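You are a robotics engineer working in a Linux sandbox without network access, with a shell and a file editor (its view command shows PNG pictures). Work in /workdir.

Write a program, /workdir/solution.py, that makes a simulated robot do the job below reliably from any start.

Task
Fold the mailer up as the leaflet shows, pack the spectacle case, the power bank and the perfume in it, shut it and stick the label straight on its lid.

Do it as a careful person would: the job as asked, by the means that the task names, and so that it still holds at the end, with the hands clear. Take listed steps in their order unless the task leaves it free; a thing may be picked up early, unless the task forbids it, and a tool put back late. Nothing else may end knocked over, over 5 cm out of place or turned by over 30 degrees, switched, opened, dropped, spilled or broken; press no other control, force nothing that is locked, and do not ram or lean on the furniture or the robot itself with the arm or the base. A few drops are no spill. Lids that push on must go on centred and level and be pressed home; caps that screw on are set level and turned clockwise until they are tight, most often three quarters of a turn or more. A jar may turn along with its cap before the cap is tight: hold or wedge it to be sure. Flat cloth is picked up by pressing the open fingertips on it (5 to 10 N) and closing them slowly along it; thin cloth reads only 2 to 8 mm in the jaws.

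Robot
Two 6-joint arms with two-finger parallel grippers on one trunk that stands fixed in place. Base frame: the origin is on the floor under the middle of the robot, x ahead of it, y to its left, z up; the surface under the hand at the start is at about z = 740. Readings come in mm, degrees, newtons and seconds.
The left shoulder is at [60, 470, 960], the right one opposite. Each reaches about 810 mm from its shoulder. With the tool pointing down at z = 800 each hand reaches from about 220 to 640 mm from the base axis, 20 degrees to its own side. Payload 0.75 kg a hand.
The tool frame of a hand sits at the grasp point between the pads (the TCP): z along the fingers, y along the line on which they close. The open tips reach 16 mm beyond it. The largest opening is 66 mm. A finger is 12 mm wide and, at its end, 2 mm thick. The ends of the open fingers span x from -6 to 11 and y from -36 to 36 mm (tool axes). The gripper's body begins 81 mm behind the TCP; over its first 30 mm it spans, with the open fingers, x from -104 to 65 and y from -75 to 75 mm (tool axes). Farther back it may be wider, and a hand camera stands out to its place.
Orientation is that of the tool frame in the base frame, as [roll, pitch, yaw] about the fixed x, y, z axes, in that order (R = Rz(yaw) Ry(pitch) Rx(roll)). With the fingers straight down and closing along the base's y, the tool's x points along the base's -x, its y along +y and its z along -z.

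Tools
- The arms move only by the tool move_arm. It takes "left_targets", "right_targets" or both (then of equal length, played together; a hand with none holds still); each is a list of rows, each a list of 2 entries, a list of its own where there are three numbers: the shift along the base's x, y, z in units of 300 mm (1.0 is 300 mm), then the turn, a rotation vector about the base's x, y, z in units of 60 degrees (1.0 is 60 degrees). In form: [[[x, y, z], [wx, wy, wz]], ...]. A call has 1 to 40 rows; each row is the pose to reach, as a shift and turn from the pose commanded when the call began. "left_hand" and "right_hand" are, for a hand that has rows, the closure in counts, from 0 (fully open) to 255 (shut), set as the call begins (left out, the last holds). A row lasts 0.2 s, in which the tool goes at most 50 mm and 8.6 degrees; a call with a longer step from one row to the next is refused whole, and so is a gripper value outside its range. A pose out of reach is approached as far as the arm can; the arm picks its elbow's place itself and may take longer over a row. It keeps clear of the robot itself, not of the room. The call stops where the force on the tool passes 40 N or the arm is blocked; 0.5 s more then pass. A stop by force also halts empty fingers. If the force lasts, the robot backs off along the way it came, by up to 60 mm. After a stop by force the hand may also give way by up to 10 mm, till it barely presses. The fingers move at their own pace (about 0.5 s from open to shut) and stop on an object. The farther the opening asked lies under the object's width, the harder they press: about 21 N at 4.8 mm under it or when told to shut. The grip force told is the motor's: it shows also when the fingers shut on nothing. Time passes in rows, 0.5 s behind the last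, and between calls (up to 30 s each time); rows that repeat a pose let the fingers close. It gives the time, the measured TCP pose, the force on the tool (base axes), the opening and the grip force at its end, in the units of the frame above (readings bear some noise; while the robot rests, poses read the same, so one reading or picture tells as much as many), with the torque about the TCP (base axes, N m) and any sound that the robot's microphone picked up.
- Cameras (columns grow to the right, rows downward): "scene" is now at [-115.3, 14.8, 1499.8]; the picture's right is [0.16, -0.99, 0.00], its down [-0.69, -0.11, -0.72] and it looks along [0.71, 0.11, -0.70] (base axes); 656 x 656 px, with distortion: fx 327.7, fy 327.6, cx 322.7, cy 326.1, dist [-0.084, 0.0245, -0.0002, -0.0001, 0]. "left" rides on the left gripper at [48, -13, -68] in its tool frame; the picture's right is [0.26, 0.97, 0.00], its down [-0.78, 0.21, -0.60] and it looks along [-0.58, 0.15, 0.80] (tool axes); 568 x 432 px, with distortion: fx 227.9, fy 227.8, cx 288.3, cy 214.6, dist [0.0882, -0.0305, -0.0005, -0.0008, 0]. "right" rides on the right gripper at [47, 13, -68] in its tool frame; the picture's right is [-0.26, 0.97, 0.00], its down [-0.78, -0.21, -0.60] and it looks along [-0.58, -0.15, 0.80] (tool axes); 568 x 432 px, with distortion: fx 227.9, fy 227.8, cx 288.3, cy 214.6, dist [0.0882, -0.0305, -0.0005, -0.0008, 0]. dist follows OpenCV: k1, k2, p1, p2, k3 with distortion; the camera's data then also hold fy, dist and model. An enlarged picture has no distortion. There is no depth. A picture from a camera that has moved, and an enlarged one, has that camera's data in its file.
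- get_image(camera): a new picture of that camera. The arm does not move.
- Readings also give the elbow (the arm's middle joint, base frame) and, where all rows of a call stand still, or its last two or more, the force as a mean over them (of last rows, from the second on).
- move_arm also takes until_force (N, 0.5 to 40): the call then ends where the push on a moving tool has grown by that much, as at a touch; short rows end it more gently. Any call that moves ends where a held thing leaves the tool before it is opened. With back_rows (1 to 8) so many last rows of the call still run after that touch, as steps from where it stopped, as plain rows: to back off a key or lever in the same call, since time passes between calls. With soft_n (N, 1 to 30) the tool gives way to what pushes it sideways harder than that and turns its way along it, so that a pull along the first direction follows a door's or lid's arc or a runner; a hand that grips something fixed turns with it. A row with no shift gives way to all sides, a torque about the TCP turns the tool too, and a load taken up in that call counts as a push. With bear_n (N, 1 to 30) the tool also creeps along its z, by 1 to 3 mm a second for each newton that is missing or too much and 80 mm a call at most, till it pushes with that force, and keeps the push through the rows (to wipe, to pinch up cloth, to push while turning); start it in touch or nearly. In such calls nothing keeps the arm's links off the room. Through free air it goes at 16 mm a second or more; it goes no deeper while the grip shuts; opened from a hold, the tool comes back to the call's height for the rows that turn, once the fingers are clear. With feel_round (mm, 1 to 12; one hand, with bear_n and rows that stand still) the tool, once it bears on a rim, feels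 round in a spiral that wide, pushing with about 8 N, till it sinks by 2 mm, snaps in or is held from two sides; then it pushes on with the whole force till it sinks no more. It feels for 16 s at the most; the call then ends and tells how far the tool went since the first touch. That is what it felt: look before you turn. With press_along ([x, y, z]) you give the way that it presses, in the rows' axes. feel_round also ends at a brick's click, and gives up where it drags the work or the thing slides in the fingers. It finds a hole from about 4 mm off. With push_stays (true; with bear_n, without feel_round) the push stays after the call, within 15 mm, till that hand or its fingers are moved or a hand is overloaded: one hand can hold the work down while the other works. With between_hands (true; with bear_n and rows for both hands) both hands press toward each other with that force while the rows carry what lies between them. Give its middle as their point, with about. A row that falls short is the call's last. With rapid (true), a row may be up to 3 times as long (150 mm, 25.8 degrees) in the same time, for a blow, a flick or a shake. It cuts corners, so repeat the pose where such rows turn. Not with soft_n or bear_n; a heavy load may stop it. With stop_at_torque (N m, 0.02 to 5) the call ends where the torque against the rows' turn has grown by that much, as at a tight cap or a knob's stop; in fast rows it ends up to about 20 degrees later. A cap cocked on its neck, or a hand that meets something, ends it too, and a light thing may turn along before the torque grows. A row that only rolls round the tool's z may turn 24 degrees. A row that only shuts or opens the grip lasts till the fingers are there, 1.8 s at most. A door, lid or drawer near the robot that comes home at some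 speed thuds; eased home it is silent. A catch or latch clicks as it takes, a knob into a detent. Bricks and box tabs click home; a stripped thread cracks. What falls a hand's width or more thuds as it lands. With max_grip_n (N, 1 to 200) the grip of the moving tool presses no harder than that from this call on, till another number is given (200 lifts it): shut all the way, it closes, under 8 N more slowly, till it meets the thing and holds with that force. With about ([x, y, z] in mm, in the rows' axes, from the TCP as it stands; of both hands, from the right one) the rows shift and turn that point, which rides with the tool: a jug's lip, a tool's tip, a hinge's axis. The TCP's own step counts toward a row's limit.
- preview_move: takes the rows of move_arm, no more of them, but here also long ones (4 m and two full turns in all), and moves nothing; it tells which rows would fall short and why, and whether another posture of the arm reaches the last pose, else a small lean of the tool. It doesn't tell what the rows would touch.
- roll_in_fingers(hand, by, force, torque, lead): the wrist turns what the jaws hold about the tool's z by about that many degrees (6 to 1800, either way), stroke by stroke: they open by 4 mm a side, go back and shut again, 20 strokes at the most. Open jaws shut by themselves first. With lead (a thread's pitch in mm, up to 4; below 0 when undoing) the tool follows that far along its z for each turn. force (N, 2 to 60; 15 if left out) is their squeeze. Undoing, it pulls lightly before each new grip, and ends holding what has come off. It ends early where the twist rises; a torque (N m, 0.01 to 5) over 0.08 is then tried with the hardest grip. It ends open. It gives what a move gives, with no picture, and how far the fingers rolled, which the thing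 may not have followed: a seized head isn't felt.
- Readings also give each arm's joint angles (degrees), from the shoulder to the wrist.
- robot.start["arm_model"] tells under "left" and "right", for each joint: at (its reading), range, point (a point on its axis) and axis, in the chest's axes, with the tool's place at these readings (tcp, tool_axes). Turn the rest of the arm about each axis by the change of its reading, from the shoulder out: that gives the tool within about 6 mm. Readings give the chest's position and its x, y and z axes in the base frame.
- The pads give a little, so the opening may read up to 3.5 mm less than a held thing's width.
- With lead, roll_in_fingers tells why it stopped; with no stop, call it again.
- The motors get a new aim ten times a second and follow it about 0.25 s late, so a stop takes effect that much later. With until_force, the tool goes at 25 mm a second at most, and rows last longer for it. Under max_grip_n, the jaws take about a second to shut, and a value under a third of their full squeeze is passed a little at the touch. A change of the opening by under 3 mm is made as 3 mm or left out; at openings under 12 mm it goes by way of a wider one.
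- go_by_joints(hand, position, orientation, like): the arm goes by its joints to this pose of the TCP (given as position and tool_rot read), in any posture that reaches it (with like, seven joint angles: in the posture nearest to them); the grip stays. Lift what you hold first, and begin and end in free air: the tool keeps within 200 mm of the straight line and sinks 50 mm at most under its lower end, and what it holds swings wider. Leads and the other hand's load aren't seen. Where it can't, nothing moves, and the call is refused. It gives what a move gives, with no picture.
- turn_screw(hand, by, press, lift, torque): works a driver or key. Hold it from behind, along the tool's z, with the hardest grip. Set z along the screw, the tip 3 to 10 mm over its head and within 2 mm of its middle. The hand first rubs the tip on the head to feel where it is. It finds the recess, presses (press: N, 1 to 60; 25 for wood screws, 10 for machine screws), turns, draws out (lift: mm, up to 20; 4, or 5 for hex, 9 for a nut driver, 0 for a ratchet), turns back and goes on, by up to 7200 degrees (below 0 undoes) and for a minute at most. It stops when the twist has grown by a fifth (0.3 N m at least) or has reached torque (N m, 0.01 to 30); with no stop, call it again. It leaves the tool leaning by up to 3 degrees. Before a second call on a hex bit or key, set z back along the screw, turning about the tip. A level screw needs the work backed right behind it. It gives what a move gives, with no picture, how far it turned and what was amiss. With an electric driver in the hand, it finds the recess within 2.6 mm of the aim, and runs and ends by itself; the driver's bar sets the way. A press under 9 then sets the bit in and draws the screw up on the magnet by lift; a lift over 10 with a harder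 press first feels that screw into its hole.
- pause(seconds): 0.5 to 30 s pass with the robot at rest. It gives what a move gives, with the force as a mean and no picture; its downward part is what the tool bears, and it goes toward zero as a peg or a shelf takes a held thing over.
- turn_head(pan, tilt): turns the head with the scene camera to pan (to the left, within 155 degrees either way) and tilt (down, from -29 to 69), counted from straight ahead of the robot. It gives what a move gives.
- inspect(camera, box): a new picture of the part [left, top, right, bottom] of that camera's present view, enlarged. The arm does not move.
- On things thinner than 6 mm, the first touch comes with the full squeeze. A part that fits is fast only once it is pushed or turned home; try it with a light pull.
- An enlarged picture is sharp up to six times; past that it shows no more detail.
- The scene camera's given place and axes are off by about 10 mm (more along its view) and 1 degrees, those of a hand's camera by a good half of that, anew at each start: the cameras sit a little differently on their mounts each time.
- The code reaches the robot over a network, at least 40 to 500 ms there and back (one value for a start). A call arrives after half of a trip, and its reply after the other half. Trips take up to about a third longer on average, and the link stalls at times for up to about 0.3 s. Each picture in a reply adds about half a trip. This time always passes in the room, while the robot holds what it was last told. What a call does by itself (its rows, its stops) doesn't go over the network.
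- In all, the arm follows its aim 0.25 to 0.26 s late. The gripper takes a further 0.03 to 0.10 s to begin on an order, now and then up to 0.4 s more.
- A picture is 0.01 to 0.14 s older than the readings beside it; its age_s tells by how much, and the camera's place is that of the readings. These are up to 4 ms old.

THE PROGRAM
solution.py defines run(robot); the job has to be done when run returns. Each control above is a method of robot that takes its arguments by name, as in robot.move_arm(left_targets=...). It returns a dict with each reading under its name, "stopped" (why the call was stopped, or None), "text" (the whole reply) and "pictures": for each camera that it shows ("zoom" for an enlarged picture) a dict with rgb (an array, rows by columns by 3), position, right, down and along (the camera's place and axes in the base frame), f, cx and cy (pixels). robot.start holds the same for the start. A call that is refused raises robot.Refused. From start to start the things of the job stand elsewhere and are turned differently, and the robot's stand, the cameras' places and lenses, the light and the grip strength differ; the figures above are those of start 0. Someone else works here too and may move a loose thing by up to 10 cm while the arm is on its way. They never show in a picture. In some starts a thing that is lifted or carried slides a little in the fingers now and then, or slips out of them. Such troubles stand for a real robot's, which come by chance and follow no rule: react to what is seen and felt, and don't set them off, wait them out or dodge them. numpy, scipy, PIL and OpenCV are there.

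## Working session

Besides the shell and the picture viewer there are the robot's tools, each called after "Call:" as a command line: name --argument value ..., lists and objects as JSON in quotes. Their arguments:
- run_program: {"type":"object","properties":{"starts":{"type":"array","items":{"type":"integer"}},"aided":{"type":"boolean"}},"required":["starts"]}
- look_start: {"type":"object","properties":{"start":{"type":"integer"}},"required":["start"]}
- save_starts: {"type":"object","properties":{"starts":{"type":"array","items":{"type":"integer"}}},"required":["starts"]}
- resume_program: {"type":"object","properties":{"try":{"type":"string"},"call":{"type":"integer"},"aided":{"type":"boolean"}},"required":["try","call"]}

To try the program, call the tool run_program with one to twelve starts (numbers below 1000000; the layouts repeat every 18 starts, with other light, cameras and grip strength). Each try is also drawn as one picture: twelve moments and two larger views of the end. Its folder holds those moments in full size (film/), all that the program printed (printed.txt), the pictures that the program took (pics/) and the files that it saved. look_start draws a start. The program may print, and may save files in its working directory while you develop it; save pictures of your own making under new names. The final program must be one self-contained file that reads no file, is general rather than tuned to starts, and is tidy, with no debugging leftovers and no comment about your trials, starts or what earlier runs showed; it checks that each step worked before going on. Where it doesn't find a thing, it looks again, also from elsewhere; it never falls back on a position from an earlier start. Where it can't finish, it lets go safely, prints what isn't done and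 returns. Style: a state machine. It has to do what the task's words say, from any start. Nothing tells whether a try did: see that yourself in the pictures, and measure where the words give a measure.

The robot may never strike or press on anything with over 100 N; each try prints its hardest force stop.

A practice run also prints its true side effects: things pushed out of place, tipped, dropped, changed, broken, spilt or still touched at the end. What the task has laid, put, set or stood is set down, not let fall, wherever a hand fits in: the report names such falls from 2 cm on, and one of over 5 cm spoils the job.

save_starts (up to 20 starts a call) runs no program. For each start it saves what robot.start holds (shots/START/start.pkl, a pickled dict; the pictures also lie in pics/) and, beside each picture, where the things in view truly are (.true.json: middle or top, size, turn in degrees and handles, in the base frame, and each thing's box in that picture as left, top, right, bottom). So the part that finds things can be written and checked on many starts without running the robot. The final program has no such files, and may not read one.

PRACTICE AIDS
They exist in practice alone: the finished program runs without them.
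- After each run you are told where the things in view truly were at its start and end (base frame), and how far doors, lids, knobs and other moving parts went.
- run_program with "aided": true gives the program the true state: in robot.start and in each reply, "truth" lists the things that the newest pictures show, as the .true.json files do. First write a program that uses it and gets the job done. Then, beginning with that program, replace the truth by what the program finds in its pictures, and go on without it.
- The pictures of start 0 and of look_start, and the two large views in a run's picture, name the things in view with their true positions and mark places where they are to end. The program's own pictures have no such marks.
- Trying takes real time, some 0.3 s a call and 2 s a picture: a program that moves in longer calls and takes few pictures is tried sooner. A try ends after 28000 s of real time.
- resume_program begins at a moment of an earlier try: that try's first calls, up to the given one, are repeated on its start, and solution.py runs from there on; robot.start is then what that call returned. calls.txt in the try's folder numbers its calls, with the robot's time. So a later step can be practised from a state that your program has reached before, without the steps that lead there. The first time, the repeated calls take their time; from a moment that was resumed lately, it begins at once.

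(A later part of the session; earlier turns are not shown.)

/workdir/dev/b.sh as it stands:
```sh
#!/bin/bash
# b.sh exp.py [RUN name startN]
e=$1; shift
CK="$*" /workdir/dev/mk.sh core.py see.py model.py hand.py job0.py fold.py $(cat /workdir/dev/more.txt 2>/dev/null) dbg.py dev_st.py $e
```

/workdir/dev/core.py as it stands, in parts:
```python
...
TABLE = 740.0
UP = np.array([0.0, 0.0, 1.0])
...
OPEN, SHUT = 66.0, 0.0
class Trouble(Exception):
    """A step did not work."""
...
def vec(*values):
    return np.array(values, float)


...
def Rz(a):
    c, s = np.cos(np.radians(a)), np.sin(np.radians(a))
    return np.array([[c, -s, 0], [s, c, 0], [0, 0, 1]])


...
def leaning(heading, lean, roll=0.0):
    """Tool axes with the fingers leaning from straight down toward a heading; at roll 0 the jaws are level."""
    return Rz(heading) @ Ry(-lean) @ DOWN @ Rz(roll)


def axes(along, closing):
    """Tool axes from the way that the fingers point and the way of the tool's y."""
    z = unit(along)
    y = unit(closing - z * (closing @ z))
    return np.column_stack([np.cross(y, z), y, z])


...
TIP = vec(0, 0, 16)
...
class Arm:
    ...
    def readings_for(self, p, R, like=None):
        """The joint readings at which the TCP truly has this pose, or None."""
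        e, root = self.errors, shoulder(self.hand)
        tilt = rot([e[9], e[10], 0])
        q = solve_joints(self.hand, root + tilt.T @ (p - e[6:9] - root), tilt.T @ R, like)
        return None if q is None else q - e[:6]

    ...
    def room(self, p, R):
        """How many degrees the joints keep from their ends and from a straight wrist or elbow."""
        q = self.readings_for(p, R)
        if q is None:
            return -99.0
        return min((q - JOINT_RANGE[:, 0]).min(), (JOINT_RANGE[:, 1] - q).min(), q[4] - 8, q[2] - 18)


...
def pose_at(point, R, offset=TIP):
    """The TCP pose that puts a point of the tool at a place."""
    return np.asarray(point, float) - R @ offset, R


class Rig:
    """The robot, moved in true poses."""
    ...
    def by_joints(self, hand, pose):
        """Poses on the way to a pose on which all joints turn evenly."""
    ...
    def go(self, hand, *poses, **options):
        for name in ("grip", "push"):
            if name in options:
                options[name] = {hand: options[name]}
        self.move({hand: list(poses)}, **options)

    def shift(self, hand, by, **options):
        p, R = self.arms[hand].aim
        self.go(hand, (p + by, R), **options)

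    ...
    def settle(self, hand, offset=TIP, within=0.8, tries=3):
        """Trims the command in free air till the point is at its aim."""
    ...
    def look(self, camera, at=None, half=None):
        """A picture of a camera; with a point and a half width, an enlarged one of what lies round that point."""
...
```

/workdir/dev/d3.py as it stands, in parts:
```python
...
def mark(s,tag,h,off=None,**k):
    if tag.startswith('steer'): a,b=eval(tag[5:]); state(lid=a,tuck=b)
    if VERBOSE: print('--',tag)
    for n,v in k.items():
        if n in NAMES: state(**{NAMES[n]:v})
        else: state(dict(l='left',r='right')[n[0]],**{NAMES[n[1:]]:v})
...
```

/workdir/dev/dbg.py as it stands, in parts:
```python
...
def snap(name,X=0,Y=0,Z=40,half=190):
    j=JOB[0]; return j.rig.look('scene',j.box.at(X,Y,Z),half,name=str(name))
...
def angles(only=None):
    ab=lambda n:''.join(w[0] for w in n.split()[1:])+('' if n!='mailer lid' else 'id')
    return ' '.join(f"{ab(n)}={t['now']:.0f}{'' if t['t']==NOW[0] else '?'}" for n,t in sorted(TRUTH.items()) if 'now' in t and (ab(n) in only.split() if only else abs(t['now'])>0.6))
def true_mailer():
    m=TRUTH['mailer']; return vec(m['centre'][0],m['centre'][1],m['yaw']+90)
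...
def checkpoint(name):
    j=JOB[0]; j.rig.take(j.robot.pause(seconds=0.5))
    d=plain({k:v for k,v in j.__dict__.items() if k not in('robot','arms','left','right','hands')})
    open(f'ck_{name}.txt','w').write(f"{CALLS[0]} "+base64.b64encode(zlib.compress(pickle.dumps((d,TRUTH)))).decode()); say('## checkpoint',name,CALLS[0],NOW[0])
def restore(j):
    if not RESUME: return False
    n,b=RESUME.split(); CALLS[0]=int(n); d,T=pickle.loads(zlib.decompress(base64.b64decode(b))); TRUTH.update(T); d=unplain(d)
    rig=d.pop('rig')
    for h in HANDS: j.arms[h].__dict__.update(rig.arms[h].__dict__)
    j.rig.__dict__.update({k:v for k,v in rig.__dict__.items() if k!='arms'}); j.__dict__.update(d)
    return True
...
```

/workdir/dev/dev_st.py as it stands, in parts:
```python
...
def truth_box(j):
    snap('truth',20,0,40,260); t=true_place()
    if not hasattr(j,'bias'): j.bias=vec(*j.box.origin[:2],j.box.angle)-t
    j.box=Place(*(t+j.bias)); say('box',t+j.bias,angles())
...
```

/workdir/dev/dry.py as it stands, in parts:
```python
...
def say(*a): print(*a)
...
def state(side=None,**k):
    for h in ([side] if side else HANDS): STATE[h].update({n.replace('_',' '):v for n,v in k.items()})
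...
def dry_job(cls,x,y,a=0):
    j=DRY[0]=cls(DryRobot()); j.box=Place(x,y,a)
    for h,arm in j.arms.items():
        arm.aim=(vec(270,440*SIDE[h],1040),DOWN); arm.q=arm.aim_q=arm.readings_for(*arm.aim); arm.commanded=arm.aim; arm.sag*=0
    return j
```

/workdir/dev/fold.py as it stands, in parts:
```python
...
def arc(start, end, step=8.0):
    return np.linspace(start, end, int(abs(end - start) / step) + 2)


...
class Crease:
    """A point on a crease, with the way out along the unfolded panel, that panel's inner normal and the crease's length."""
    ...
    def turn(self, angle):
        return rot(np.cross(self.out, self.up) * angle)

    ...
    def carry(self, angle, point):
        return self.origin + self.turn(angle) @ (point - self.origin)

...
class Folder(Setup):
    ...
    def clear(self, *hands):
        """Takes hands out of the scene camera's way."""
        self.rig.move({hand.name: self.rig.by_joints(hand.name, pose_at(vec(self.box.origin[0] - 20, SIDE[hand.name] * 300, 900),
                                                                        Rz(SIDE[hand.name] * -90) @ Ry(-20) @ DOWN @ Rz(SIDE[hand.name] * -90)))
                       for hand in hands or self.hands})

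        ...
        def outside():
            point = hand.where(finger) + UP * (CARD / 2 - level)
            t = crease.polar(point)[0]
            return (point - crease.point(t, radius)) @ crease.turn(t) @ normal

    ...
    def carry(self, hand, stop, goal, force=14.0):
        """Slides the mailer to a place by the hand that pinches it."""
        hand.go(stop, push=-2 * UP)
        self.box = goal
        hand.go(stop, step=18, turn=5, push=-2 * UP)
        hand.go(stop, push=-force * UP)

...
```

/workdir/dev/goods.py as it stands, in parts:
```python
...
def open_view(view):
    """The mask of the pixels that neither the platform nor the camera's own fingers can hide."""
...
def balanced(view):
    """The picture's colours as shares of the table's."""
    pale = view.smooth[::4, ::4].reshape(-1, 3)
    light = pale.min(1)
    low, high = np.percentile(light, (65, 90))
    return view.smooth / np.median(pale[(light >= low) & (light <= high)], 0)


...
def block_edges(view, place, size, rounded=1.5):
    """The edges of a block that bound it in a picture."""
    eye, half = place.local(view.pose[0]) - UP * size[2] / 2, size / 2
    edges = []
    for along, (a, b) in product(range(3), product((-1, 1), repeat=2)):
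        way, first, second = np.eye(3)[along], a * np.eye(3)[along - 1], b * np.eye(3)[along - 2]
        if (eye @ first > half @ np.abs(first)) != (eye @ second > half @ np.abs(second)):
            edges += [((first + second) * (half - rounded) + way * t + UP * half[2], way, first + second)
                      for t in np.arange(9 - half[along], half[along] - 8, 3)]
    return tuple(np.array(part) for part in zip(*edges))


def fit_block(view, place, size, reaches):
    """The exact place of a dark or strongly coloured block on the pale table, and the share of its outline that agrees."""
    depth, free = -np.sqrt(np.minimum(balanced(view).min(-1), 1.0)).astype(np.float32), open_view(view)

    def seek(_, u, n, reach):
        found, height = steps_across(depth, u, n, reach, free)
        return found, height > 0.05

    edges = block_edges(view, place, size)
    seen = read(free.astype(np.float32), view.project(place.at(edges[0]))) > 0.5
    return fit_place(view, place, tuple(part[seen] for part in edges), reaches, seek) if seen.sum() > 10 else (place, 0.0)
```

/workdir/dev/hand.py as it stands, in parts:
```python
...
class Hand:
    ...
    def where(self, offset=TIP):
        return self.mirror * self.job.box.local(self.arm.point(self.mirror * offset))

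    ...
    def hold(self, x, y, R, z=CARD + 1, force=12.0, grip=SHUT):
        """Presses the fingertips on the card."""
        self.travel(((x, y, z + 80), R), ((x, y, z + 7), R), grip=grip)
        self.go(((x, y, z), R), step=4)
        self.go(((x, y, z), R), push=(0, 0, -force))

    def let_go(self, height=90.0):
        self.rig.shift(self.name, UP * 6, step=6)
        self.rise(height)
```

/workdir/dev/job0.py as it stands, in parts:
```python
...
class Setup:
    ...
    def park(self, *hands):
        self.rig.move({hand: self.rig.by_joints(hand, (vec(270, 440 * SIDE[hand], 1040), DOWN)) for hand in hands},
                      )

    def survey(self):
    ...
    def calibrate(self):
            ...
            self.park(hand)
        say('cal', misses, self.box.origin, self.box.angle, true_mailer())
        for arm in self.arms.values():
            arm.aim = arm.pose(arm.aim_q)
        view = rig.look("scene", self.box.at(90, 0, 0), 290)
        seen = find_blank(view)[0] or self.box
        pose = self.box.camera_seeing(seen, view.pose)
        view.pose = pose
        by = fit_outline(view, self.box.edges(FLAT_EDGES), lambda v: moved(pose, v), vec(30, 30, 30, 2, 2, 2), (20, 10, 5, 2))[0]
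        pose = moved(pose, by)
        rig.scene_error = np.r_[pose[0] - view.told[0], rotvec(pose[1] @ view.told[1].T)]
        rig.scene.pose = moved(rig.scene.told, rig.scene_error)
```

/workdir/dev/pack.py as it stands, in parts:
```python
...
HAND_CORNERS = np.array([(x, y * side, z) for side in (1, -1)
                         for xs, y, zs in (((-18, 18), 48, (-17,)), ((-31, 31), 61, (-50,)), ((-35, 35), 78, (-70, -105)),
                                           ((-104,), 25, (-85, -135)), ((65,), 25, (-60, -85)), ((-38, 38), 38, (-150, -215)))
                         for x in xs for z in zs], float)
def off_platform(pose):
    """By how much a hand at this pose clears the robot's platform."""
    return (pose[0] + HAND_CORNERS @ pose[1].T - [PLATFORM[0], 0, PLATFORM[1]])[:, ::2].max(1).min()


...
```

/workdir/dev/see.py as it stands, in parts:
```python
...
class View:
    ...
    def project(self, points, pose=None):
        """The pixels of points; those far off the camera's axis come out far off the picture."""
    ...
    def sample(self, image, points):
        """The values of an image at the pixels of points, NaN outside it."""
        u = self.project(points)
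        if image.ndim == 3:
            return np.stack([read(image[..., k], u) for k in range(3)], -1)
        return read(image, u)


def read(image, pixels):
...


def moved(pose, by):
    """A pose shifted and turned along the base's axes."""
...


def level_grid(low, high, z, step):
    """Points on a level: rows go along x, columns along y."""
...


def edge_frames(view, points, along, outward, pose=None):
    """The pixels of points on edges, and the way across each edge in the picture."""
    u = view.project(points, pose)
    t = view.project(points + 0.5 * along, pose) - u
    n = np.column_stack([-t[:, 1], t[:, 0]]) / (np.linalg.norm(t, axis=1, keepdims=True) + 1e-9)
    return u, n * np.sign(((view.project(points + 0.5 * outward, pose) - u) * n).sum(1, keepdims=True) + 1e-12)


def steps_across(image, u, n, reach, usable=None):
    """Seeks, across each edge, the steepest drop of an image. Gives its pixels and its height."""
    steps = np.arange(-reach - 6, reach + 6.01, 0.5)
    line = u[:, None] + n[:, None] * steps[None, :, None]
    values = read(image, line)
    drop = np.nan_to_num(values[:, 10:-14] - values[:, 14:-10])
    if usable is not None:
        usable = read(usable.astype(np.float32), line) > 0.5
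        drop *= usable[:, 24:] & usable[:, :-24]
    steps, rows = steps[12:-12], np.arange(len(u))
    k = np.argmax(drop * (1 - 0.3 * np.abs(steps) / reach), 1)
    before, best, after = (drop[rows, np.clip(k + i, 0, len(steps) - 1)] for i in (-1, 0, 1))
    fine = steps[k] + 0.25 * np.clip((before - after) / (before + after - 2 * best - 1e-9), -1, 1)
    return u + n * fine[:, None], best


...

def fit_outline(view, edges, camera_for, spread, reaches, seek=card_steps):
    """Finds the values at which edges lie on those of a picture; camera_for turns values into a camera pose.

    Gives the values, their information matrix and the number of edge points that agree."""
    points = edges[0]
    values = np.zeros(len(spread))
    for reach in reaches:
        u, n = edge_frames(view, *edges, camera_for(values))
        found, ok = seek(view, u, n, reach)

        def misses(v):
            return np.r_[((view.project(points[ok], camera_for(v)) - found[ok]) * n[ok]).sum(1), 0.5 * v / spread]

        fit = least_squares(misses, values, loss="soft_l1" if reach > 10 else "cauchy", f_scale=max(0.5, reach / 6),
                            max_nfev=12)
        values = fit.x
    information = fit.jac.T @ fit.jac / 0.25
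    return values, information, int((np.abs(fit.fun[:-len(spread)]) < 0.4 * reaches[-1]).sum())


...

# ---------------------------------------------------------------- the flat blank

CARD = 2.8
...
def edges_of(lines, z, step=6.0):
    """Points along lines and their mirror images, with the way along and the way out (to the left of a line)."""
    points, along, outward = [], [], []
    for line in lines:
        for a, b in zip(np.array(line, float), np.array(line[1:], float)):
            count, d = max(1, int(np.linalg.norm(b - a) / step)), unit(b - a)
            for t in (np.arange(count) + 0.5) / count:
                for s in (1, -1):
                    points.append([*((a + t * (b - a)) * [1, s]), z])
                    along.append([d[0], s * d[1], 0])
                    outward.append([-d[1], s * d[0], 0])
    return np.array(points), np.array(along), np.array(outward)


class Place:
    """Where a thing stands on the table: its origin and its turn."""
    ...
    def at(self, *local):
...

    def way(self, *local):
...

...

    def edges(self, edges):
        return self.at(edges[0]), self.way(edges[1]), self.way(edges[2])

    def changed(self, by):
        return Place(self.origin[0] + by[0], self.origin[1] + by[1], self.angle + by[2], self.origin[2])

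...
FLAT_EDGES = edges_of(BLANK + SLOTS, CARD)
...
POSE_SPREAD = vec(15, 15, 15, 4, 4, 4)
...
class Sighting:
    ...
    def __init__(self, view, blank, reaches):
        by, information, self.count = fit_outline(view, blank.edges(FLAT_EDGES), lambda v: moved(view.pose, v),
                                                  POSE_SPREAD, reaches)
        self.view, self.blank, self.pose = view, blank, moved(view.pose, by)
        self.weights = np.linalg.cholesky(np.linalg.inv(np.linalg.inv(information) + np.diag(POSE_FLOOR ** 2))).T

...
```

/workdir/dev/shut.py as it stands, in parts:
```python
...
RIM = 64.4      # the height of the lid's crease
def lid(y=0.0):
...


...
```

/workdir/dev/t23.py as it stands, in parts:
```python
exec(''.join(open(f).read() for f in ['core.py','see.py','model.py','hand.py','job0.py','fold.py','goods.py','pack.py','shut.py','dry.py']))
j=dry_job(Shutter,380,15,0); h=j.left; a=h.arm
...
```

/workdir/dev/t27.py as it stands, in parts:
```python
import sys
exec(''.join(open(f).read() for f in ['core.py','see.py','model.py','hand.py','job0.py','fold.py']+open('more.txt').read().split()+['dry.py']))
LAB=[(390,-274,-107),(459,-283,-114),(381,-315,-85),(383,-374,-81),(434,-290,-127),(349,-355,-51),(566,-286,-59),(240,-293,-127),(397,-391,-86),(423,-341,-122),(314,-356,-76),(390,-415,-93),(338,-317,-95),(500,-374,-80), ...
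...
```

View /workdir/pics/v.png

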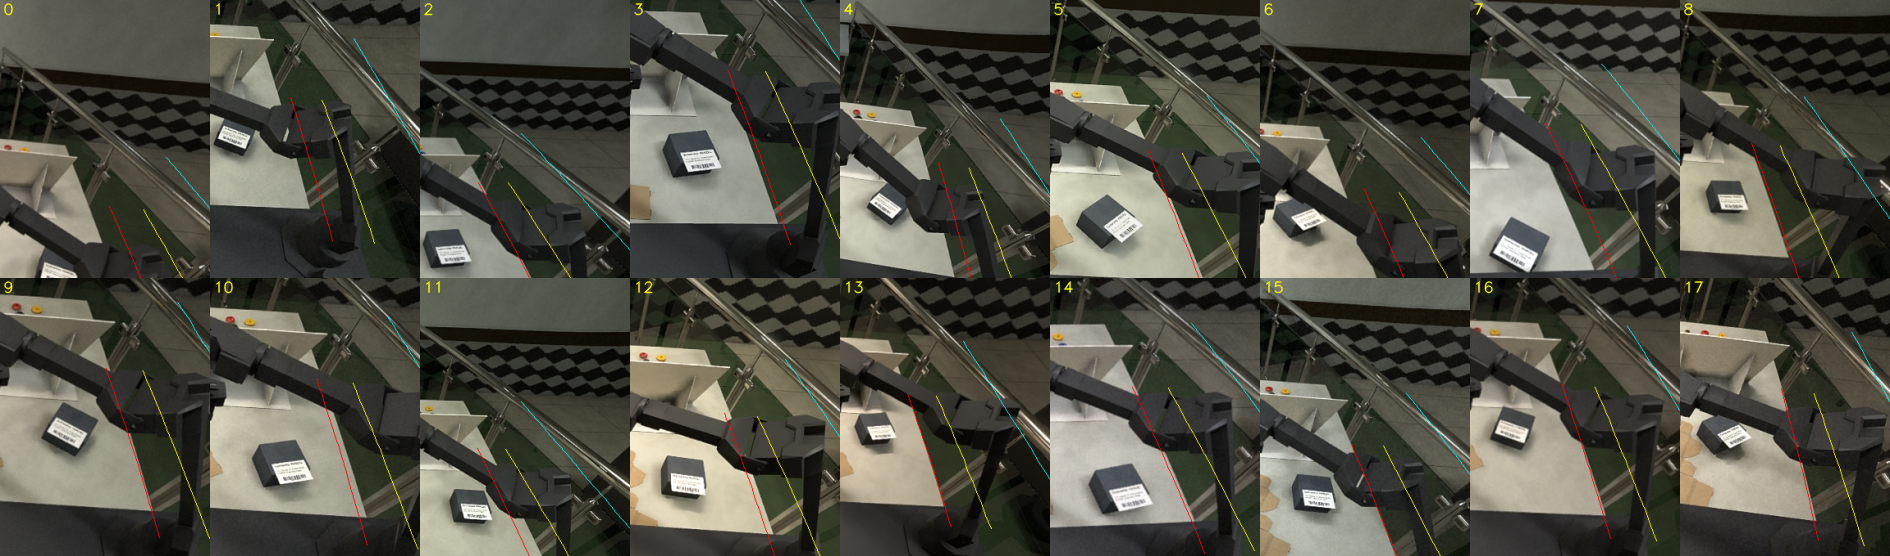

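```bash
cd /workdir/dev; python3 - <<'E'
import re
s=open('see.py').read()
a=s.index('def edge_frames'); b=s.index('def steps_across')
s=s[:a]+'''def as_edges(points, along, outward):
    """Edges as three sets of points: on the edges, a little along them and a little outside."""
    return np.array([points, np.add(points, 0.5 * np.array(along)), np.add(points, 0.5 * np.array(outward))])


def across(pixels):
    """The way outward across edges, from the pixels of their three sets of points."""
    n = (pixels[1] - pixels[0])[:, ::-1] * [-1, 1]
    n /= np.linalg.norm(n, axis=1, keepdims=True) + 1e-9
    return n * np.sign(((pixels[2] - pixels[0]) * n).sum(1, keepdims=True) + 1e-12)


'''+s[b:]
a=s.index('def fit_outline'); b=s.index('# ---------------------------------------------------------------- the flat blank')
s=s[:a]+'''def fit_outline(view, pixels_for, spread, reaches, seek=card_steps):
    """Finds the values at which edges lie on those of a picture; pixels_for turns values into the edges' pixels.

    Gives the values, their information matrix and which edge points agree."""
    values = np.zeros(len(spread))
    for reach in reaches:
        pixels = pixels_for(values)
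        n = across(pixels)
        found, ok = seek(view, pixels[0], n, reach)

        def misses(v):
            return np.r_[((pixels_for(v)[0] - found) * n).sum(1) * ok, 0.5 * v / spread]

        fit = least_squares(misses, values, loss="soft_l1" if reach > 10 else "cauchy", f_scale=max(0.5, reach / 6),
                            max_nfev=12)
        values = fit.x
    return values, fit.jac.T @ fit.jac / 0.25, ok & (np.abs(fit.fun[:-len(spread)]) < 0.4 * reaches[-1])


def fit_place(view, place, edges, reaches, seek=card_steps, spread=vec(20, 20, 8)):
    """Shifts and turns a place till edges that go with it lie on those of a picture. Gives it and the share that agrees."""
    by, _, agree = fit_outline(view, lambda v: view.project(place.changed(v).at(edges)), spread, reaches, seek)
    return place.changed(by), agree.mean()


'''+s[b:]
s=s.replace("    return np.array(points), np.array(along), np.array(outward)\n","    return as_edges(points, along, outward)\n")
s=s.replace('''    def edges(self, edges):
        return self.at(edges[0]), self.way(edges[1]), self.way(edges[2])

''','')
s=s.replace('''        return Place(self.origin[0] + by[0], self.origin[1] + by[1], self.angle + by[2], self.origin[2])''','''        """This place shifted along x and y, turned and, with a fourth value, raised."""
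        return Place(self.origin[0] + by[0], self.origin[1] + by[1], self.angle + by[2], self.origin[2] + sum(by[3:]))''')
s=s.replace('''        by, information, self.count = fit_outline(view, blank.edges(FLAT_EDGES), lambda v: moved(view.pose, v),
                                                  POSE_SPREAD, reaches)
        self.view, self.blank, self.pose = view, blank, moved(view.pose, by)''','''        edges = blank.at(FLAT_EDGES)
        by, information, agree = fit_outline(view, lambda v: view.project(edges, moved(view.pose, v)), POSE_SPREAD, reaches)
        self.view, self.blank, self.pose, self.count = view, blank, moved(view.pose, by), agree.sum()''')
open('see.py','w').write(s)
s=open('job0.py').read()
s=s.replace("by = fit_outline(view, self.box.edges(FLAT_EDGES), lambda v: moved(pose, v), vec(30, 30, 30, 2, 2, 2), (20, 10, 5, 2))[0]","by = fit_outline(view, lambda v: view.project(self.box.at(FLAT_EDGES), moved(pose, v)), vec(30, 30, 30, 2, 2, 2),\n                         (20, 10, 5, 2))[0]")
open('job0.py','w').write(s)
s=open('goods.py').read()
s=s.replace("    return tuple(np.array(part) for part in zip(*edges))","    return as_edges(*zip(*edges))")
s=s.replace("fit_place(view, place, tuple(part[seen] for part in edges), reaches, seek)","fit_place(view, place, edges[:, seen], reaches, seek)")
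open('goods.py','w').write(s)
E
cat > label.py <<'E'


# ---------------------------------------------------------------- the label

FEEDER_TOP = TABLE + 75.3
LID_TOP = RIM + CARD / 2
STRIP = 100 / 3                 # the label bends across its length, at about each third
LABEL_EDGES = edges_of([[(-33, 0), (-33, 50), (33, 50), (33, 0)]], 0, 3)
LABEL_SPOT = vec(0, -15, LID_TOP)
RAILING = -640                  # how far to the right a hand may go


def paper_steps(view, u, n, reach):
    """Seeks the steps from white paper, with its print wiped out, to anything less blue."""
    blue = cv2.morphologyEx(view.smooth[..., 2], cv2.MORPH_CLOSE, np.ones((9, 9), np.uint8))
    found, height = steps_across(np.sqrt(blue / 255), u, n, reach, open_view(view))
    return found, height > 0.03


def find_label(view):
    """The rough place of the label on its dark feeder, and how well the two agree with the picture (up to 1)."""
    step, half = 3.0, 46
    grid = level_grid((40, -720), (850, 30), FEEDER_TOP, step)
    light = np.clip(view.sample(balanced(view).mean(-1), grid), 0.4, 0.9)
    seen = view.sample(open_view(view).astype(np.float32), grid) > 0.5
    pale = np.where(seen, 4 * light - 2.6, 0).astype(np.float32)
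    best = 0.0, None
    for angle in range(-180, 180, 4):
        x, y, _ = np.moveaxis(np.abs(level_grid((-half * step,) * 2, (half * step + 1,) * 2, 0, step) @ Rz(angle) - [0, 0, 0]), -1, 0)
        behind = (level_grid((-half * step,) * 2, (half * step + 1,) * 2, 0, step) @ Rz(angle))[..., 0]
        label, top = (x < 33) & (y < 50), (np.abs(behind - 57) < 50) & (y < 58)
        pattern = np.where(label, 1.0, -1.0 * top) * np.where(x < 45, 1.0, 0.4)
        score = cv2.matchTemplate(pale, pattern.astype(np.float32), cv2.TM_CCORR) / np.abs(pattern).sum()
        row, column = np.unravel_index(np.argmax(score), score.shape)
        if score[row, column] > best[0]:
            best = score[row, column], Place(*grid[row + half, column + half, :2], angle, FEEDER_TOP)
    return best


class LabelGrip:
    """A pinch of one end of the label. The fingers lie in that end's plane, slanted from the label's short way."""

    def __init__(self, end, slant, side):
        self.end, self.hinge = end, Crease((-22, end * STRIP / 2, 0), (0, end, 0), 0)
        self.tip = self.hinge.point(0, 21.5)
        self.R = axes(Rz(-end * slant)[:, 0], UP * side)

    def pose(self, place, bend, by=(0, 0, 0)):
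        """The hand's pose for a label that lies at a place with the pinched end bent up, shifted in the label's axes."""
        return pose_at(place.at(self.hinge.carry(bend, self.tip) + by), place.R @ self.hinge.turn(bend) @ self.R)

    def hanging(self, pose, values):
        """The label's edges in a hand at this pose, by its slip (x, y, turn, z) and the droop of its two free thirds."""
        edges = LABEL_EDGES
        for y, droop in ((-STRIP / 2, 5 + values[5]), (STRIP / 2, 16 + values[4])):
            hinge = Crease((0, self.end * y, 0), (0, -self.end, 0), 0)
            edges = np.where(self.end * LABEL_EDGES[:1, :, 1:2] < y, hinge.carry(-droop, edges), edges)
        local = Place(0, 0, 0, 0).changed(values[:4]).at(edges - self.tip)
        return pose[0] + (TIP + local @ self.R) @ pose[1].T

    def slipped(self, values):
        """Takes note of how the label has slipped between the fingers."""
        back = Rz(-values[2])
        self.tip, self.R = self.tip - back @ vec(values[0], values[1], 0), back @ self.R


class Labeller(Shutter):
    """Peels the label off its feeder with the right hand and sticks it on the lid."""

    def seek_label(self):
        view = self.rig.look("scene", vec(400, -350, FEEDER_TOP), 270)
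        score, place = find_label(view)
        say('   label', round(score, 2), place.origin, place.angle)
        if score < 0.6:
            raise Trouble("the label is not in sight")
        return fit_place(view, place, LABEL_EDGES, (8, 5, 3), paper_steps)[0]

    def label_goal(self, grip):
        return Place(*self.box.at(LABEL_SPOT)[:2], self.box.angle + 90 * (1 + grip.end), TABLE + LID_TOP)

    def plan_peel(self, place):
        """The best pinch of the label, and the angle to which it bends the label's end."""
        arm, best = self.arms["right"], (-np.inf, None)
        for end, slant, side, bend in product((-1, 1), (90, 70, 110, 50), (1, -1), (15, 22, 30, 40, 50)):
            grip = LabelGrip(end, slant, side)
            p, R = grip.pose(place, bend)
            low = p - R[:, 2] * 15 - UP * 10 * np.sin(np.radians(bend)), R
            poses = low, (p, R), (p + UP * 100, R), grip.pose(self.label_goal(grip), 30)
            room = min(arm.room(*pose) for pose in poses)
            score = min(room, 22) - 0.4 * bend - 0.1 * abs(slant - 90) - 20 * (end > 0) + (R[:, 0] @ place.R[:, 0] > 0)
            if room > 5 and min(map(off_platform, poses)) > 5 and (low[0] + HAND_CORNERS @ R.T)[:, 1].min() > RAILING:
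                best = max(best, (score, (grip, bend)), key=lambda pair: pair[0])
        if best[1] is None:
            raise Trouble("no pinch reaches the label")
        return best[1]

    def peel_label(self):
        """Closes in on the label by the hand's camera, pinches one end and peels it off toward the other."""
        rig, place = self.rig, self.seek_label()
        grip, bend = self.plan_peel(place)
        say('   plan', grip.end, bend, grip.R[:, 2], grip.R[:, 1], self.arms['right'].readings_for(*grip.pose(place, bend)))
        p, R = grip.pose(place, bend)
        above = p - R[:, 2] * 10 + UP * 55 - place.way(25, 0, 0) * (R[:, 0] @ place.R[:, 0] < 0) * -1
        rig.go("right", *self.over("right", (above, R), FEEDER_TOP + 110), (above, R), grip=OPEN)
        before = place
        place, share = fit_place(rig.look("right"), place, LABEL_EDGES, (16, 10, 5, 3), paper_steps, vec(20, 20, 8, 5))
        say('   fit', round(share, 2), place.origin - before.origin, place.angle - before.angle)
        if share < 0.4:
            raise Trouble("the label is not where it was")
        normal, gap = grip.hinge.turn(bend) @ UP, 16 + 0.45 * bend

        def under(angle, opening, below=0.0, back=0.0):
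            """The pose in which the lower finger carries the label's edge at this angle."""
            edge = grip.hinge.point(angle, STRIP) - grip.hinge.point(bend, STRIP)
            return grip.pose(place, bend, edge + normal * (opening / 2 - below) - grip.hinge.turn(bend) @ grip.R[:, 2] * back)

        start = under(0, gap, 6, 28)
        rig.go("right", (start[0] + UP * 45, start[1]), start, grip=gap)
        rig.settle("right")
        rig.go("right", under(0, gap, 6), step=8)
        rig.settle("right")
        self.mark('round', self.right)
        rig.go("right", *[under(angle, gap) for angle in arc(0, bend, 10)], step=5)
        self.mark('bent', self.right)
        rig.go("right", under(bend, 12), grip=12)
        rig.go("right", under(bend, -3), grip=SHUT, rest=3)
        self.mark('pinched', self.right)
        for inward, up in ((1, 6), (4, 14), (7, 22), (10, 32)):
            rig.go("right", grip.pose(place, bend, (0, -grip.end * inward, up)), step=4)
            self.mark('peel', self.right)
            if np.linalg.norm(self.right.arm.force) > 17:
                raise Trouble("the label does not come off")
        rig.shift("right", UP * 80, step=20)
        self.mark('peeled', self.right)
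        return grip

    def over(self, hand, pose, height):
        """Poses on the way by the joints to above a pose, all at this height or higher."""
        return [(vec(*p[:2], max(p[2], height)), R) for p, R in self.rig.by_joints(hand, (vec(*pose[0][:2], max(pose[0][2], height)), pose[1]))]

    def aim_label(self, grip):
        """Holds the label over its place and measures how it sits in the fingers."""
        rig, goal = self.rig, self.label_goal(grip)
        for _ in range(3):
            pose = grip.pose(goal, 30, (0, -grip.end * 15, 68))
            rig.go("right", *self.over("right", pose, self.right.arm.aim[0][2]), pose, step=25, rest=3)
            view, held = rig.look("scene", goal.at(0, 0, 40), 130), self.right.arm.pose()
            values, _, agree = fit_outline(view, lambda v: view.project(grip.hanging(held, v)), vec(6, 6, 8, 2, 12, 8),
                                           (30, 16, 8, 4, 3), paper_steps)
            say('   hang', values, round(agree.mean(), 2))
            if agree.mean() < 0.4:
                raise Trouble("the label is not in the hand")
            grip.slipped(values)
            if abs(values[2]) < 1.5:
                return 16 + values[4], 5 + values[5]
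        raise Trouble("the label does not hold still in the fingers")

    def lay_label(self, grip, droops):
        """Sets the label's far end on the lid and lays the rest down; the left hand holds it while the right lets go."""
        rig, goal = self.rig, self.label_goal(grip)
        slopes = np.radians(30 + np.cumsum(droops))

        def laid(share, up=0.0):
            return grip.pose(goal, 30, (0, -grip.end * STRIP * (1 - np.cos(share * slopes)).sum(), STRIP * np.sin(share * slopes).sum() + up))

        rig.go("right", laid(1, 8), step=10)
        rig.settle("right")
        self.mark('hover', self.right)
        for share in (1, 0.7, 0.4, 0.2, 0.04):
            rig.go("right", laid(share), step=5)
            self.mark(f'lay{share}', self.right)
        R = leaning(-90, 25, 180)
        for y in (18, -10):
            self.left.hold(0, y, R, z=LID_TOP + 1, force=8)
            self.mark('held', self.left)
            if y > 0:
                self.left.let_go(LID_TOP + 30)
        p, S = grip.pose(goal, 30, grip.hinge.turn(30) @ UP * 4)
        rig.go("right", (p, S), grip=14, rest=2)
        self.mark('open', self.right)
        for out in (6, 14, 40):
            rig.go("right", (p + goal.way(0, grip.end * out, 0), S), step=5)
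            self.mark('out', self.right)
        rig.go("right", (p + goal.way(0, grip.end * 60, 100), S))
        self.left.let_go(LID_TOP + 30)
        self.park("right")
        self.mark('laid', self.left)

    def press_label(self):
        """Dabs the label on, from the end that sticks already to the other."""
        R = leaning(-90, 25, 180)
        for y, x in product((40, 20, 0, -20, -40), (0, -24, 24)):
            point = LABEL_SPOT + vec(x, y, 0)
            self.left.go((point + UP * 12, R), (point + UP * 4, R), (point, R), (point, R), (point, R), (point + UP * 8, R),
                         push=np.outer((0, 0, -2, -9, -9, 0), UP), step=12)
        self.left.let_go(LID_TOP + 90)
        self.mark('pressed', self.left)
E
sed -i 's/return self.origin + self.turn(angle) @ (point - self.origin)/return self.origin + (point - self.origin) @ self.turn(angle).T/' fold.py
sed -i 's/q\[4\] - 8, q\[2\] - 18)/q[4] - 8, q[2] - 18, 168 - q[2])/' core.py
echo "goods.py pack.py shut.py label.py" > more.txt
cat > e33.py <<'E'
def lab_mark(j,tag,h,off=None,**k):
    a=h.arm; j.rig.look('scene',a.point()*[1,1,0]+vec(0,40*(a.point()[1]>-150),820),100,name=tag); t=TRUTH['label']; f=TRUTH.get('label feeder',t)
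    say(tag,'tip',a.point(),'F',a.force,'g',a.gap,'lab',vec(*t['centre']),t['yaw'],t['tilt'],t['foot_top_z'],'feeder',f['centre'],f['yaw'],f['tilt'],true_mailer())
@guarded
def run(robot):
    j=JOB[0]=Labeller(robot); rig=j.rig; L,R=j.hands; Labeller.mark=lab_mark
    if not restore(j): j.survey(); j.calibrate(); truth_box(j); checkpoint('cal'); j.box=Place(380,15,0); box=False
    else: box=True; j.park('left','right'); truth_box(j)
    if not box:
        for p in (vec(330,-400,1100),vec(330,-400,900)):
            rig.go('right',*rig.by_joints('right',(p,leaning(-60,45,180)))); rig.look('right',name='rail')
        j.park('right')
    grip=j.peel_label()
    droops=j.aim_label(grip)
    if box: j.lay_label(grip,droops); j.press_label(); j.park('left'); snap('end',0,0,60,130); say(TRUTH['label'],angles())
E
cat > t29.py <<'E'
import sys
exec(''.join(open(f).read() for f in ['core.py','see.py','model.py','hand.py','job0.py','fold.py']+open('more.txt').read().split()+['dry.py']))
LAB=[(390,-274,-107),(459,-283,-114),(381,-315,-85),(383,-374,-81),(434,-290,-127),(349,-355,-51),(566,-286,-59),(240,-293,-127),(397,-391,-86),(423,-341,-122),(314,-356,-76),(390,-415,-93),(338,-317,-95),(500,-374,-80),(266,-387,-79),(422,-345,-92),(488,-305,-113),(471,-312,-54)]
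Labeller.mark=lambda *a,**k:None
Rig.look=lambda *a,**k:None
fit_place=lambda v,p,*a:(p,1); fit_outline=lambda *a:(np.zeros(6),0,np.ones(3))
import io,contextlib
for k,(x,y,a) in enumerate(LAB):
    j=dry_job(Labeller,380,15,0); state(back=90,front=90,lid=90,tuck=90,wing=90,front_ear=90,back_ear=90,outer=90,top=90,inner=90); LAST.clear()
    j.seek_label=lambda:Place(x,y,a+90,815); buf=io.StringIO()
    with contextlib.redirect_stdout(buf):
        try:
            g=j.peel_label(); j.lay_label(g,j.aim_label(g))
            if k==0: j.press_label()
        except Trouble as e: print('TROUBLE',e,sys.exc_info()[2].tb_next.tb_lineno)
    for l in buf.getvalue().splitlines():
        if 'fit' in l or 'hang' in l: continue
        l=re.sub(r'feeder=\S+','',l)
        if '=' in l.split(']')[-1] or 'plan' in l or 'TROUBLE' in l: print(k,l)
j=dry_job(Labeller,380,15,0)
for p in (vec(330,-400,1100),vec(330,-400,900)): print(j.arms['right'].readings_for(p,leaning(-60,45,180)),off_platform((p,leaning(-60,45,180))))
E
python3 t29.py | cut -c1-170
```

```text
0    plan -1 15 [0. 1. 0.] [-0. -0. -1.] [ -8.  34. 142.  98.  74.  94.]
1    plan -1 15 [0. 1. 0.] [-0. -0. -1.] [ -6.  35. 133. 105.  72. 101.]
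2    plan -1 15 [0. 1. 0.] [-0. -0. -1.] [-16.  38. 122.  65.  83. 108.]
3    plan -1 30 [-0.  1.  0.] [ 0. -0. -1.] [-14.  38. 103.  38.  92. 127.]
3 aim_label:1538 r n=22 [-22. -35. 145.] [ 36.  36.  92.  74.  63. 161.]  ROOM=6
4    plan -1 15 [-0.  1.  0.] [ 0. -0. -1.] [ -8.  36. 134.  96.  75. 106.]
4 aim_label:1538 r n=16 [-22. -35. 145.] [ 36.  36.  92.  74.  63. 161.]  ROOM=8
5    plan -1 30 [0. 1. 0.] [-0. -0. -1.] [-10.  37. 104.  35.  92. 115.]
6    plan -1 15 [1. 1. 0.] [0. 0. 1.] [ -8.  54.  85.  84.  80. -58.]
6 peel_label:1496 r n=16 [ 206. -341.  138.] [ -8.  49.  82.  83.  81. -49.] far=-34 
6 aim_label:1538 r n=62 [-22. -35. 145.] [  63.   23.  122. -152.   35. -127.] far=-4
6 lay_label:1574 r n=6 [-22. -88.  80.] [  58.   31.  131. -165.   50. -115.]  ROOM=10
6 lay_label:1576 r n=3 [ -22. -108.  180.] [  56.    9.  135. -163.   33. -121.]  ROOM=10
7    plan 1 50 [ 0. -1.  0.] [0. 0. 1.] [ 51.  28. 103.  -1.  88. -92.]
8    plan -1 40 [0. 1. 0.] [-0. -0. -1.] [-24.  17. 136.  69.  58. 105.]
9    plan -1 15 [0. 1. 0.] [-0. -0. -1.] [-18.  34. 145. 104.  75.  92.]
10    plan -1 15 [-0.  1.  0.] [ 0. -0. -1.] [-15.  42. 113.  39.  96. 111.]
10 aim_label:1538 r n=20 [-22. -35. 145.] [ 36.  36.  92.  74.  63. 161.]  ROOM=8
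11    plan -1 50 [0. 1. 0.] [-0. -0. -1.] [-21.  15. 127.  45.  61. 132.]
12    plan -1 15 [0. 1. 0.] [-0. -0. -1.] [-21.  34. 139.  72.  77.  96.]
13    plan -1 40 [0. 1. 0.] [-0. -0. -1.] [-13.  38.  91.  46.  80. 136.]
14    plan -1 40 [0. 1. 0.] [-0. -0. -1.] [-28.  13. 142.  40.  68. 111.]
15    plan -1 15 [0. 1. 0.] [-0. -0. -1.] [-20.  40. 118.  68.  83. 112.]
16    plan -1 15 [0. 1. 0.] [-0. -0. -1.] [-10.  37. 126.  98.  72. 107.]
17    plan -1 22 [0. 1. 0.] [-0. -0. -1.] [-10.  48.  88.  59.  91. 121.]
[ 44. -15. 110. -44.  97. -77.] 250.5649711574556
[ 44.   2. 134. -48.  67. -47.] 59.52777408326028
```

```bash
cd /workdir/dev; python3 - <<'E'
s=open('label.py').read()
s=s.replace("poses = low, (p, R), (p + UP * 100, R), grip.pose(self.label_goal(grip), 30)","poses = [low, (p, R), (p + UP * 100, R)] + [grip.pose(self.label_goal(grip), 30, by) for by in (0 * UP, vec(0, end * 60, 100))]")
s=s.replace("- place.way(25, 0, 0) * (R[:, 0] @ place.R[:, 0] < 0) * -1","+ R[:, 0] * -20")
open('label.py','w').write(s)
E
python3 t29.py | cut -c1-170 | grep -E "^(6|7) |TROU"; ./b.sh e33.py
```

```text
6    plan -1 40 [0. 1. 0.] [-0. -0. -1.] [ -3.  49.  72.  54.  78. 134.]
6 peel_label:1510 r n=3 [ 187. -364.   93.] [ -5.  49.  71.  53.  80. 134.] far=-4 
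6 peel_label:1521 r n=3 [ 181. -335.  111.] [ -2.  46.  74.  54.  79. 136.] far=1
7    plan 1 50 [ 0. -1.  0.] [0. 0. 1.] [ 51.  28. 103.  -1.  88. -92.]
```

Call:
run_program --starts '[3,7,11]' --aided true

```text
start 3: the program ran to its end; ended at 100 s after 54 calls; force stops 0; side effects: none; picture: runs/068_start3/film.png
truly, at the start (base frame, mm): mailer middle [309.0, -7.0, 741.0], turned -96.0 degrees; spectacle case middle [217.0, 361.0, 753.0], turned -99.0 degrees; mailer inside top [313.0, -7.0, 743.0], turned -96.0 degrees; power bank middle [442.0, 404.0, 750.0], turned -12.0 degrees; perfume middle [319.0, 371.0, 753.0], turned -9.0 degrees; label middle [383.0, -374.0, 815.0], turned -81.0 degrees; mailer back wall middle [400.0, -16.0, 741.0], turned to -0.0 degrees (shut 90.0, open 0.0); mailer right back ear middle [386.0, -136.0, 741.0], turned to 0.0 degrees (shut 90.0, open 0.0); mailer right outer wall middle [296.0, -136.0, 741.0], turned to -0.0 degrees (shut 90.0, open 0.0); mailer right wall top middle [293.0, -171.0, 741.0], turned to 0.0 degrees (shut 90.0, open 0.0); mailer front wall middle [220.0, 2.0, 741.0], turned to 0.0 degrees (shut 90.0, open 0.0); mailer lid middle [488.0, -25.0, 741.0], turned to -0.0 degrees (shut 90.0, open 0.0); mailer leaflet middle [723.0, 235.0, 873.0], turned -88.0 degrees; mailer right front ear middle [209.0, -118.0, 741.0], turned to -0.0 degrees (shut 90.0, open 0.0); mailer right lid wing middle [478.0, -135.0, 741.0], turned to 0.0 degrees (shut 90.0, open 0.0); mailer right inner wall middle [290.0, -205.0, 741.0], turned to 0.0 degrees (shut 90.0, open 0.0)
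truly, at the end (base frame, mm): mailer middle [309.0, -7.0, 741.0], turned -96.0 degrees; spectacle case middle [217.0, 361.0, 753.0], turned -99.0 degrees; mailer inside top [313.0, -7.0, 743.0], turned -96.0 degrees; power bank middle [442.0, 404.0, 750.0], turned -12.0 degrees; perfume middle [319.0, 371.0, 753.0], turned -9.0 degrees; label middle [383.0, -374.0, 815.0], turned -81.0 degrees; label feeder middle [433.0, -366.0, 777.0], turned -81.0 degrees; mailer right inner wall middle [290.0, -205.0, 741.0], turned to 0.0 degrees (shut 90.0, open 0.0); mailer right lid wing middle [478.0, -135.0, 741.0], turned to 0.0 degrees (shut 90.0, open 0.0); mailer right wall top middle [293.0, -171.0, 741.0], turned to 0.0 degrees (shut 90.0, open 0.0); mailer right back ear middle [386.0, -136.0, 741.0], turned to 0.0 degrees (shut 90.0, open 0.0); lamp leaflet middle [726.0, -230.0, 873.0], turned 90.0 degrees; mailer right outer wall middle [296.0, -136.0, 741.0], turned to -0.0 degrees (shut 90.0, open 0.0); mailer left inner wall middle [329.0, 191.0, 741.0], turned to 0.0 degrees (shut 90.0, open 0.0); facecloth middle [303.0, 734.0, 761.0], its own corners [[317.0, 730.0, 742.0], [295.0, 637.0, 743.0], [257.0, 608.0, 744.0], [269.0, 866.0, 743.0]], 29% lying open; mailer left wall top middle [326.0, 157.0, 741.0], turned to 0.0 degrees (shut 90.0, open 0.0)
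truly, parts that move: mailer back wall turns from 90 (shut) to 0 (open) degrees: -0 at the start, -0 to -0 on the way, -0 at the end; mailer right back ear turns from 90 (shut) to 0 (open) degrees: 0 at the start, 0 to 0 on the way, 0 at the end; mailer right outer wall turns from 90 (shut) to 0 (open) degrees: -0 at the start, -0 to -0 on the way, -0 at the end; mailer right wall top turns from 90 (shut) to 0 (open) degrees: 0 at the start, 0 to 0 on the way, 0 at the end; mailer front wall turns from 90 (shut) to 0 (open) degrees: 0 at the start, 0 to 0 on the way, 0 at the end; mailer lid turns from 90 (shut) to 0 (open) degrees: -0 at the start, -0 to -0 on the way, -0 at the end; mailer right front ear turns from 90 (shut) to 0 (open) degrees: -0 at the start, -0 to -0 on the way, -0 at the end; mailer right lid wing turns from 90 (shut) to 0 (open) degrees: 0 at the start, 0 to 0 on the way, 0 at the end

start 7: the program ran to its end; ended at 113 s after 56 calls; force stops 0; side effects: none; picture: runs/068_start7/film.png
truly, at the start (base frame, mm): mailer middle [281.0, 89.0, 741.0], turned -102.0 degrees; spectacle case middle [409.0, 370.0, 753.0], turned 28.0 degrees; mailer inside top [285.0, 88.0, 743.0], turned -102.0 degrees; power bank middle [546.0, 279.0, 750.0], turned -176.0 degrees; perfume middle [550.0, 370.0, 753.0], turned -109.0 degrees; label middle [240.0, -293.0, 815.0], turned -127.0 degrees; mailer left inner wall middle [323.0, 283.0, 741.0], turned to 0.0 degrees (shut 90.0, open 0.0); mailer left wall top middle [315.0, 250.0, 741.0], turned to 0.0 degrees (shut 90.0, open 0.0); mailer right outer wall middle [253.0, -38.0, 741.0], turned to -0.0 degrees (shut 90.0, open 0.0); mailer right back ear middle [343.0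, -49.0, 741.0], turned to 0.0 degrees (shut 90.0, open 0.0); mailer right wall top middle [246.0, -73.0, 741.0], turned to 0.0 degrees (shut 90.0, open 0.0); mailer left outer wall middle [308.0, 216.0, 741.0], turned to -0.0 degrees (shut 90.0, open 0.0); mailer right inner wall middle [239.0, -106.0, 741.0], turned to 0.0 degrees (shut 90.0, open 0.0); mailer left front ear middle [219.0, 226.0, 741.0], turned to -0.0 degrees (shut 90.0, open 0.0); mailer back wall middle [369.0, 70.0, 741.0], turned to -0.0 degrees (shut 90.0, open 0.0); mailer left back ear middle [393.0, 188.0, 741.0], turned to 0.0 degrees (shut 90.0, open 0.0)
truly, at the end (base frame, mm): mailer middle [281.0, 89.0, 741.0], turned -102.0 degrees; spectacle case middle [409.0, 370.0, 753.0], turned 28.0 degrees; mailer inside top [285.0, 88.0, 743.0], turned -102.0 degrees; power bank middle [546.0, 279.0, 750.0], turned -176.0 degrees; perfume middle [550.0, 370.0, 753.0], turned -109.0 degrees; label middle [240.0, -293.0, 815.0], turned -127.0 degrees; label feeder middle [280.0, -323.0, 777.0], turned -127.0 degrees; mailer left inner wall middle [323.0, 283.0, 741.0], turned to 0.0 degrees (shut 90.0, open 0.0); mailer left wall top middle [315.0, 250.0, 741.0], turned to 0.0 degrees (shut 90.0, open 0.0); mailer right inner wall middle [239.0, -106.0, 741.0], turned to 0.0 degrees (shut 90.0, open 0.0); mailer left front ear middle [219.0, 226.0, 741.0], turned to -0.0 degrees (shut 90.0, open 0.0); mailer left outer wall middle [308.0, 216.0, 741.0], turned to -0.0 degrees (shut 90.0, open 0.0); mailer right lid wing middle [434.0, -57.0, 741.0], turned to 0.0 degrees (shut 90.0, open 0.0); mailer right back ear middle [343.0, -49.0, 741.0], turned to 0.0 degrees (shut 90.0, open 0.0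); mailer right wall top middle [246.0, -73.0, 741.0], turned to 0.0 degrees (shut 90.0, open 0.0); mailer left back ear middle [393.0, 188.0, 741.0], turned to 0.0 degrees (shut 90.0, open 0.0)
truly, parts that move: mailer left inner wall turns from 90 (shut) to 0 (open) degrees: 0 at the start, 0 to 0 on the way, 0 at the end; mailer left wall top turns from 90 (shut) to 0 (open) degrees: 0 at the start, 0 to 0 on the way, 0 at the end; mailer right outer wall turns from 90 (shut) to 0 (open) degrees: -0 at the start, -0 to -0 on the way, -0 at the end; mailer right back ear turns from 90 (shut) to 0 (open) degrees: 0 at the start, 0 to 0 on the way, 0 at the end; mailer right wall top turns from 90 (shut) to 0 (open) degrees: 0 at the start, 0 to 0 on the way, 0 at the end; mailer left outer wall turns from 90 (shut) to 0 (open) degrees: -0 at the start, -0 to -0 on the way, -0 at the end; mailer right inner wall turns from 90 (shut) to 0 (open) degrees: 0 at the start, 0 to 0 on the way, 0 at the end; mailer left front ear turns from 90 (shut) to 0 (open) degrees: -0 at the start, -0 to -0 on the way, -0 at the end

start 11: the program ran to its end; ended at 91 s after 50 calls; force stops 0; side effects: none; picture: runs/068_start11/film.png
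truly, at the start (base frame, mm): mailer middle [349.0, 44.0, 741.0], turned -104.0 degrees; spectacle case middle [306.0, 334.0, 753.0], turned -75.0 degrees; mailer inside top [353.0, 43.0, 743.0], turned -104.0 degrees; power bank middle [323.0, 476.0, 750.0], turned -71.0 degrees; perfume middle [502.0, 343.0, 753.0], turned 135.0 degrees; label middle [390.0, -415.0, 815.0], turned -93.0 degrees; mailer left inner wall middle [398.0, 237.0, 741.0], turned to 0.0 degrees (shut 90.0, open 0.0); mailer right front ear middle [232.0, -51.0, 741.0], turned to -0.0 degrees (shut 90.0, open 0.0); mailer left wall top middle [390.0, 204.0, 741.0], turned to 0.0 degrees (shut 90.0, open 0.0); mailer right outer wall middle [317.0, -82.0, 741.0], turned to -0.0 degrees (shut 90.0, open 0.0); mailer left front ear middle [293.0, 183.0, 741.0], turned to -0.0 degrees (shut 90.0, open 0.0); mailer right wall top middle [308.0, -116.0, 741.0], turned to 0.0 degrees (shut 90.0, open 0.0); mailer front wall middle [261.0, 66.0, 741.0], turned to 0.0 degrees (shut 90.0, open 0.0); mailer left outer wall middle [381.0, 170.0, 741.0], turned to -0.0 degrees (shut 90.0, open 0.0); mailer right inner wall middle [300.0, -149.0, 741.0], turned to 0.0 degrees (shut 90.0, open 0.0); mailer right back ear middle [405.0, -96.0, 741.0], turned to 0.0 degrees (shut 90.0, open 0.0)
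truly, at the end (base frame, mm): mailer middle [349.0, 44.0, 741.0], turned -104.0 degrees; spectacle case middle [306.0, 334.0, 753.0], turned -75.0 degrees; mailer inside top [353.0, 43.0, 743.0], turned -104.0 degrees; power bank middle [323.0, 476.0, 750.0], turned -71.0 degrees; perfume middle [502.0, 343.0, 753.0], turned 135.0 degrees; label middle [390.0, -415.0, 815.0], turned -93.0 degrees; label feeder middle [440.0, -418.0, 777.0], turned -93.0 degrees; facecloth middle [353.0, 684.0, 761.0], its own corners [[367.0, 680.0, 742.0], [345.0, 587.0, 743.0], [307.0, 558.0, 744.0], [319.0, 815.0, 743.0]], 29% lying open; mailer left inner wall middle [398.0, 237.0, 741.0], turned to 0.0 degrees (shut 90.0, open 0.0); mailer left front ear middle [293.0, 183.0, 741.0], turned to -0.0 degrees (shut 90.0, open 0.0); mailer right inner wall middle [300.0, -149.0, 741.0], turned to 0.0 degrees (shut 90.0, open 0.0); mailer left wall top middle [390.0, 204.0, 741.0], turned to 0.0 degrees (shut 90.0, open 0.0); lamp leaflet middle [776.0, -280.0, 873.0], turned 90.0 degrees; mailer right lid wing middle [496.0, -108.0, 741.0], turned to 0.0 degrees (shut 90.0, open 0.0); mailer left outer wall middle [381.0, 170.0, 741.0], turned to -0.0 degrees (shut 90.0, open 0.0); mailer right back ear middle [405.0, -96.0, 741.0], turned to 0.0 degrees (shut 90.0, open 0.0)
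truly, parts that move: mailer left inner wall turns from 90 (shut) to 0 (open) degrees: 0 at the start, 0 to 0 on the way, 0 at the end; mailer right front ear turns from 90 (shut) to 0 (open) degrees: -0 at the start, -0 to -0 on the way, -0 at the end; mailer left wall top turns from 90 (shut) to 0 (open) degrees: 0 at the start, 0 to 0 on the way, 0 at the end; mailer right outer wall turns from 90 (shut) to 0 (open) degrees: -0 at the start, -0 to -0 on the way, -0 at the end; mailer left front ear turns from 90 (shut) to 0 (open) degrees: -0 at the start, -0 to -0 on the way, -0 at the end; mailer right wall top turns from 90 (shut) to 0 (open) degrees: 0 at the start, 0 to 0 on the way, 0 at the end; mailer front wall turns from 90 (shut) to 0 (open) degrees: 0 at the start, 0 to 0 on the way, 0 at the end; mailer left outer wall turns from 90 (shut) to 0 (open) degrees: -0 at the start, -0 to -0 on the way, -0 at the end
```

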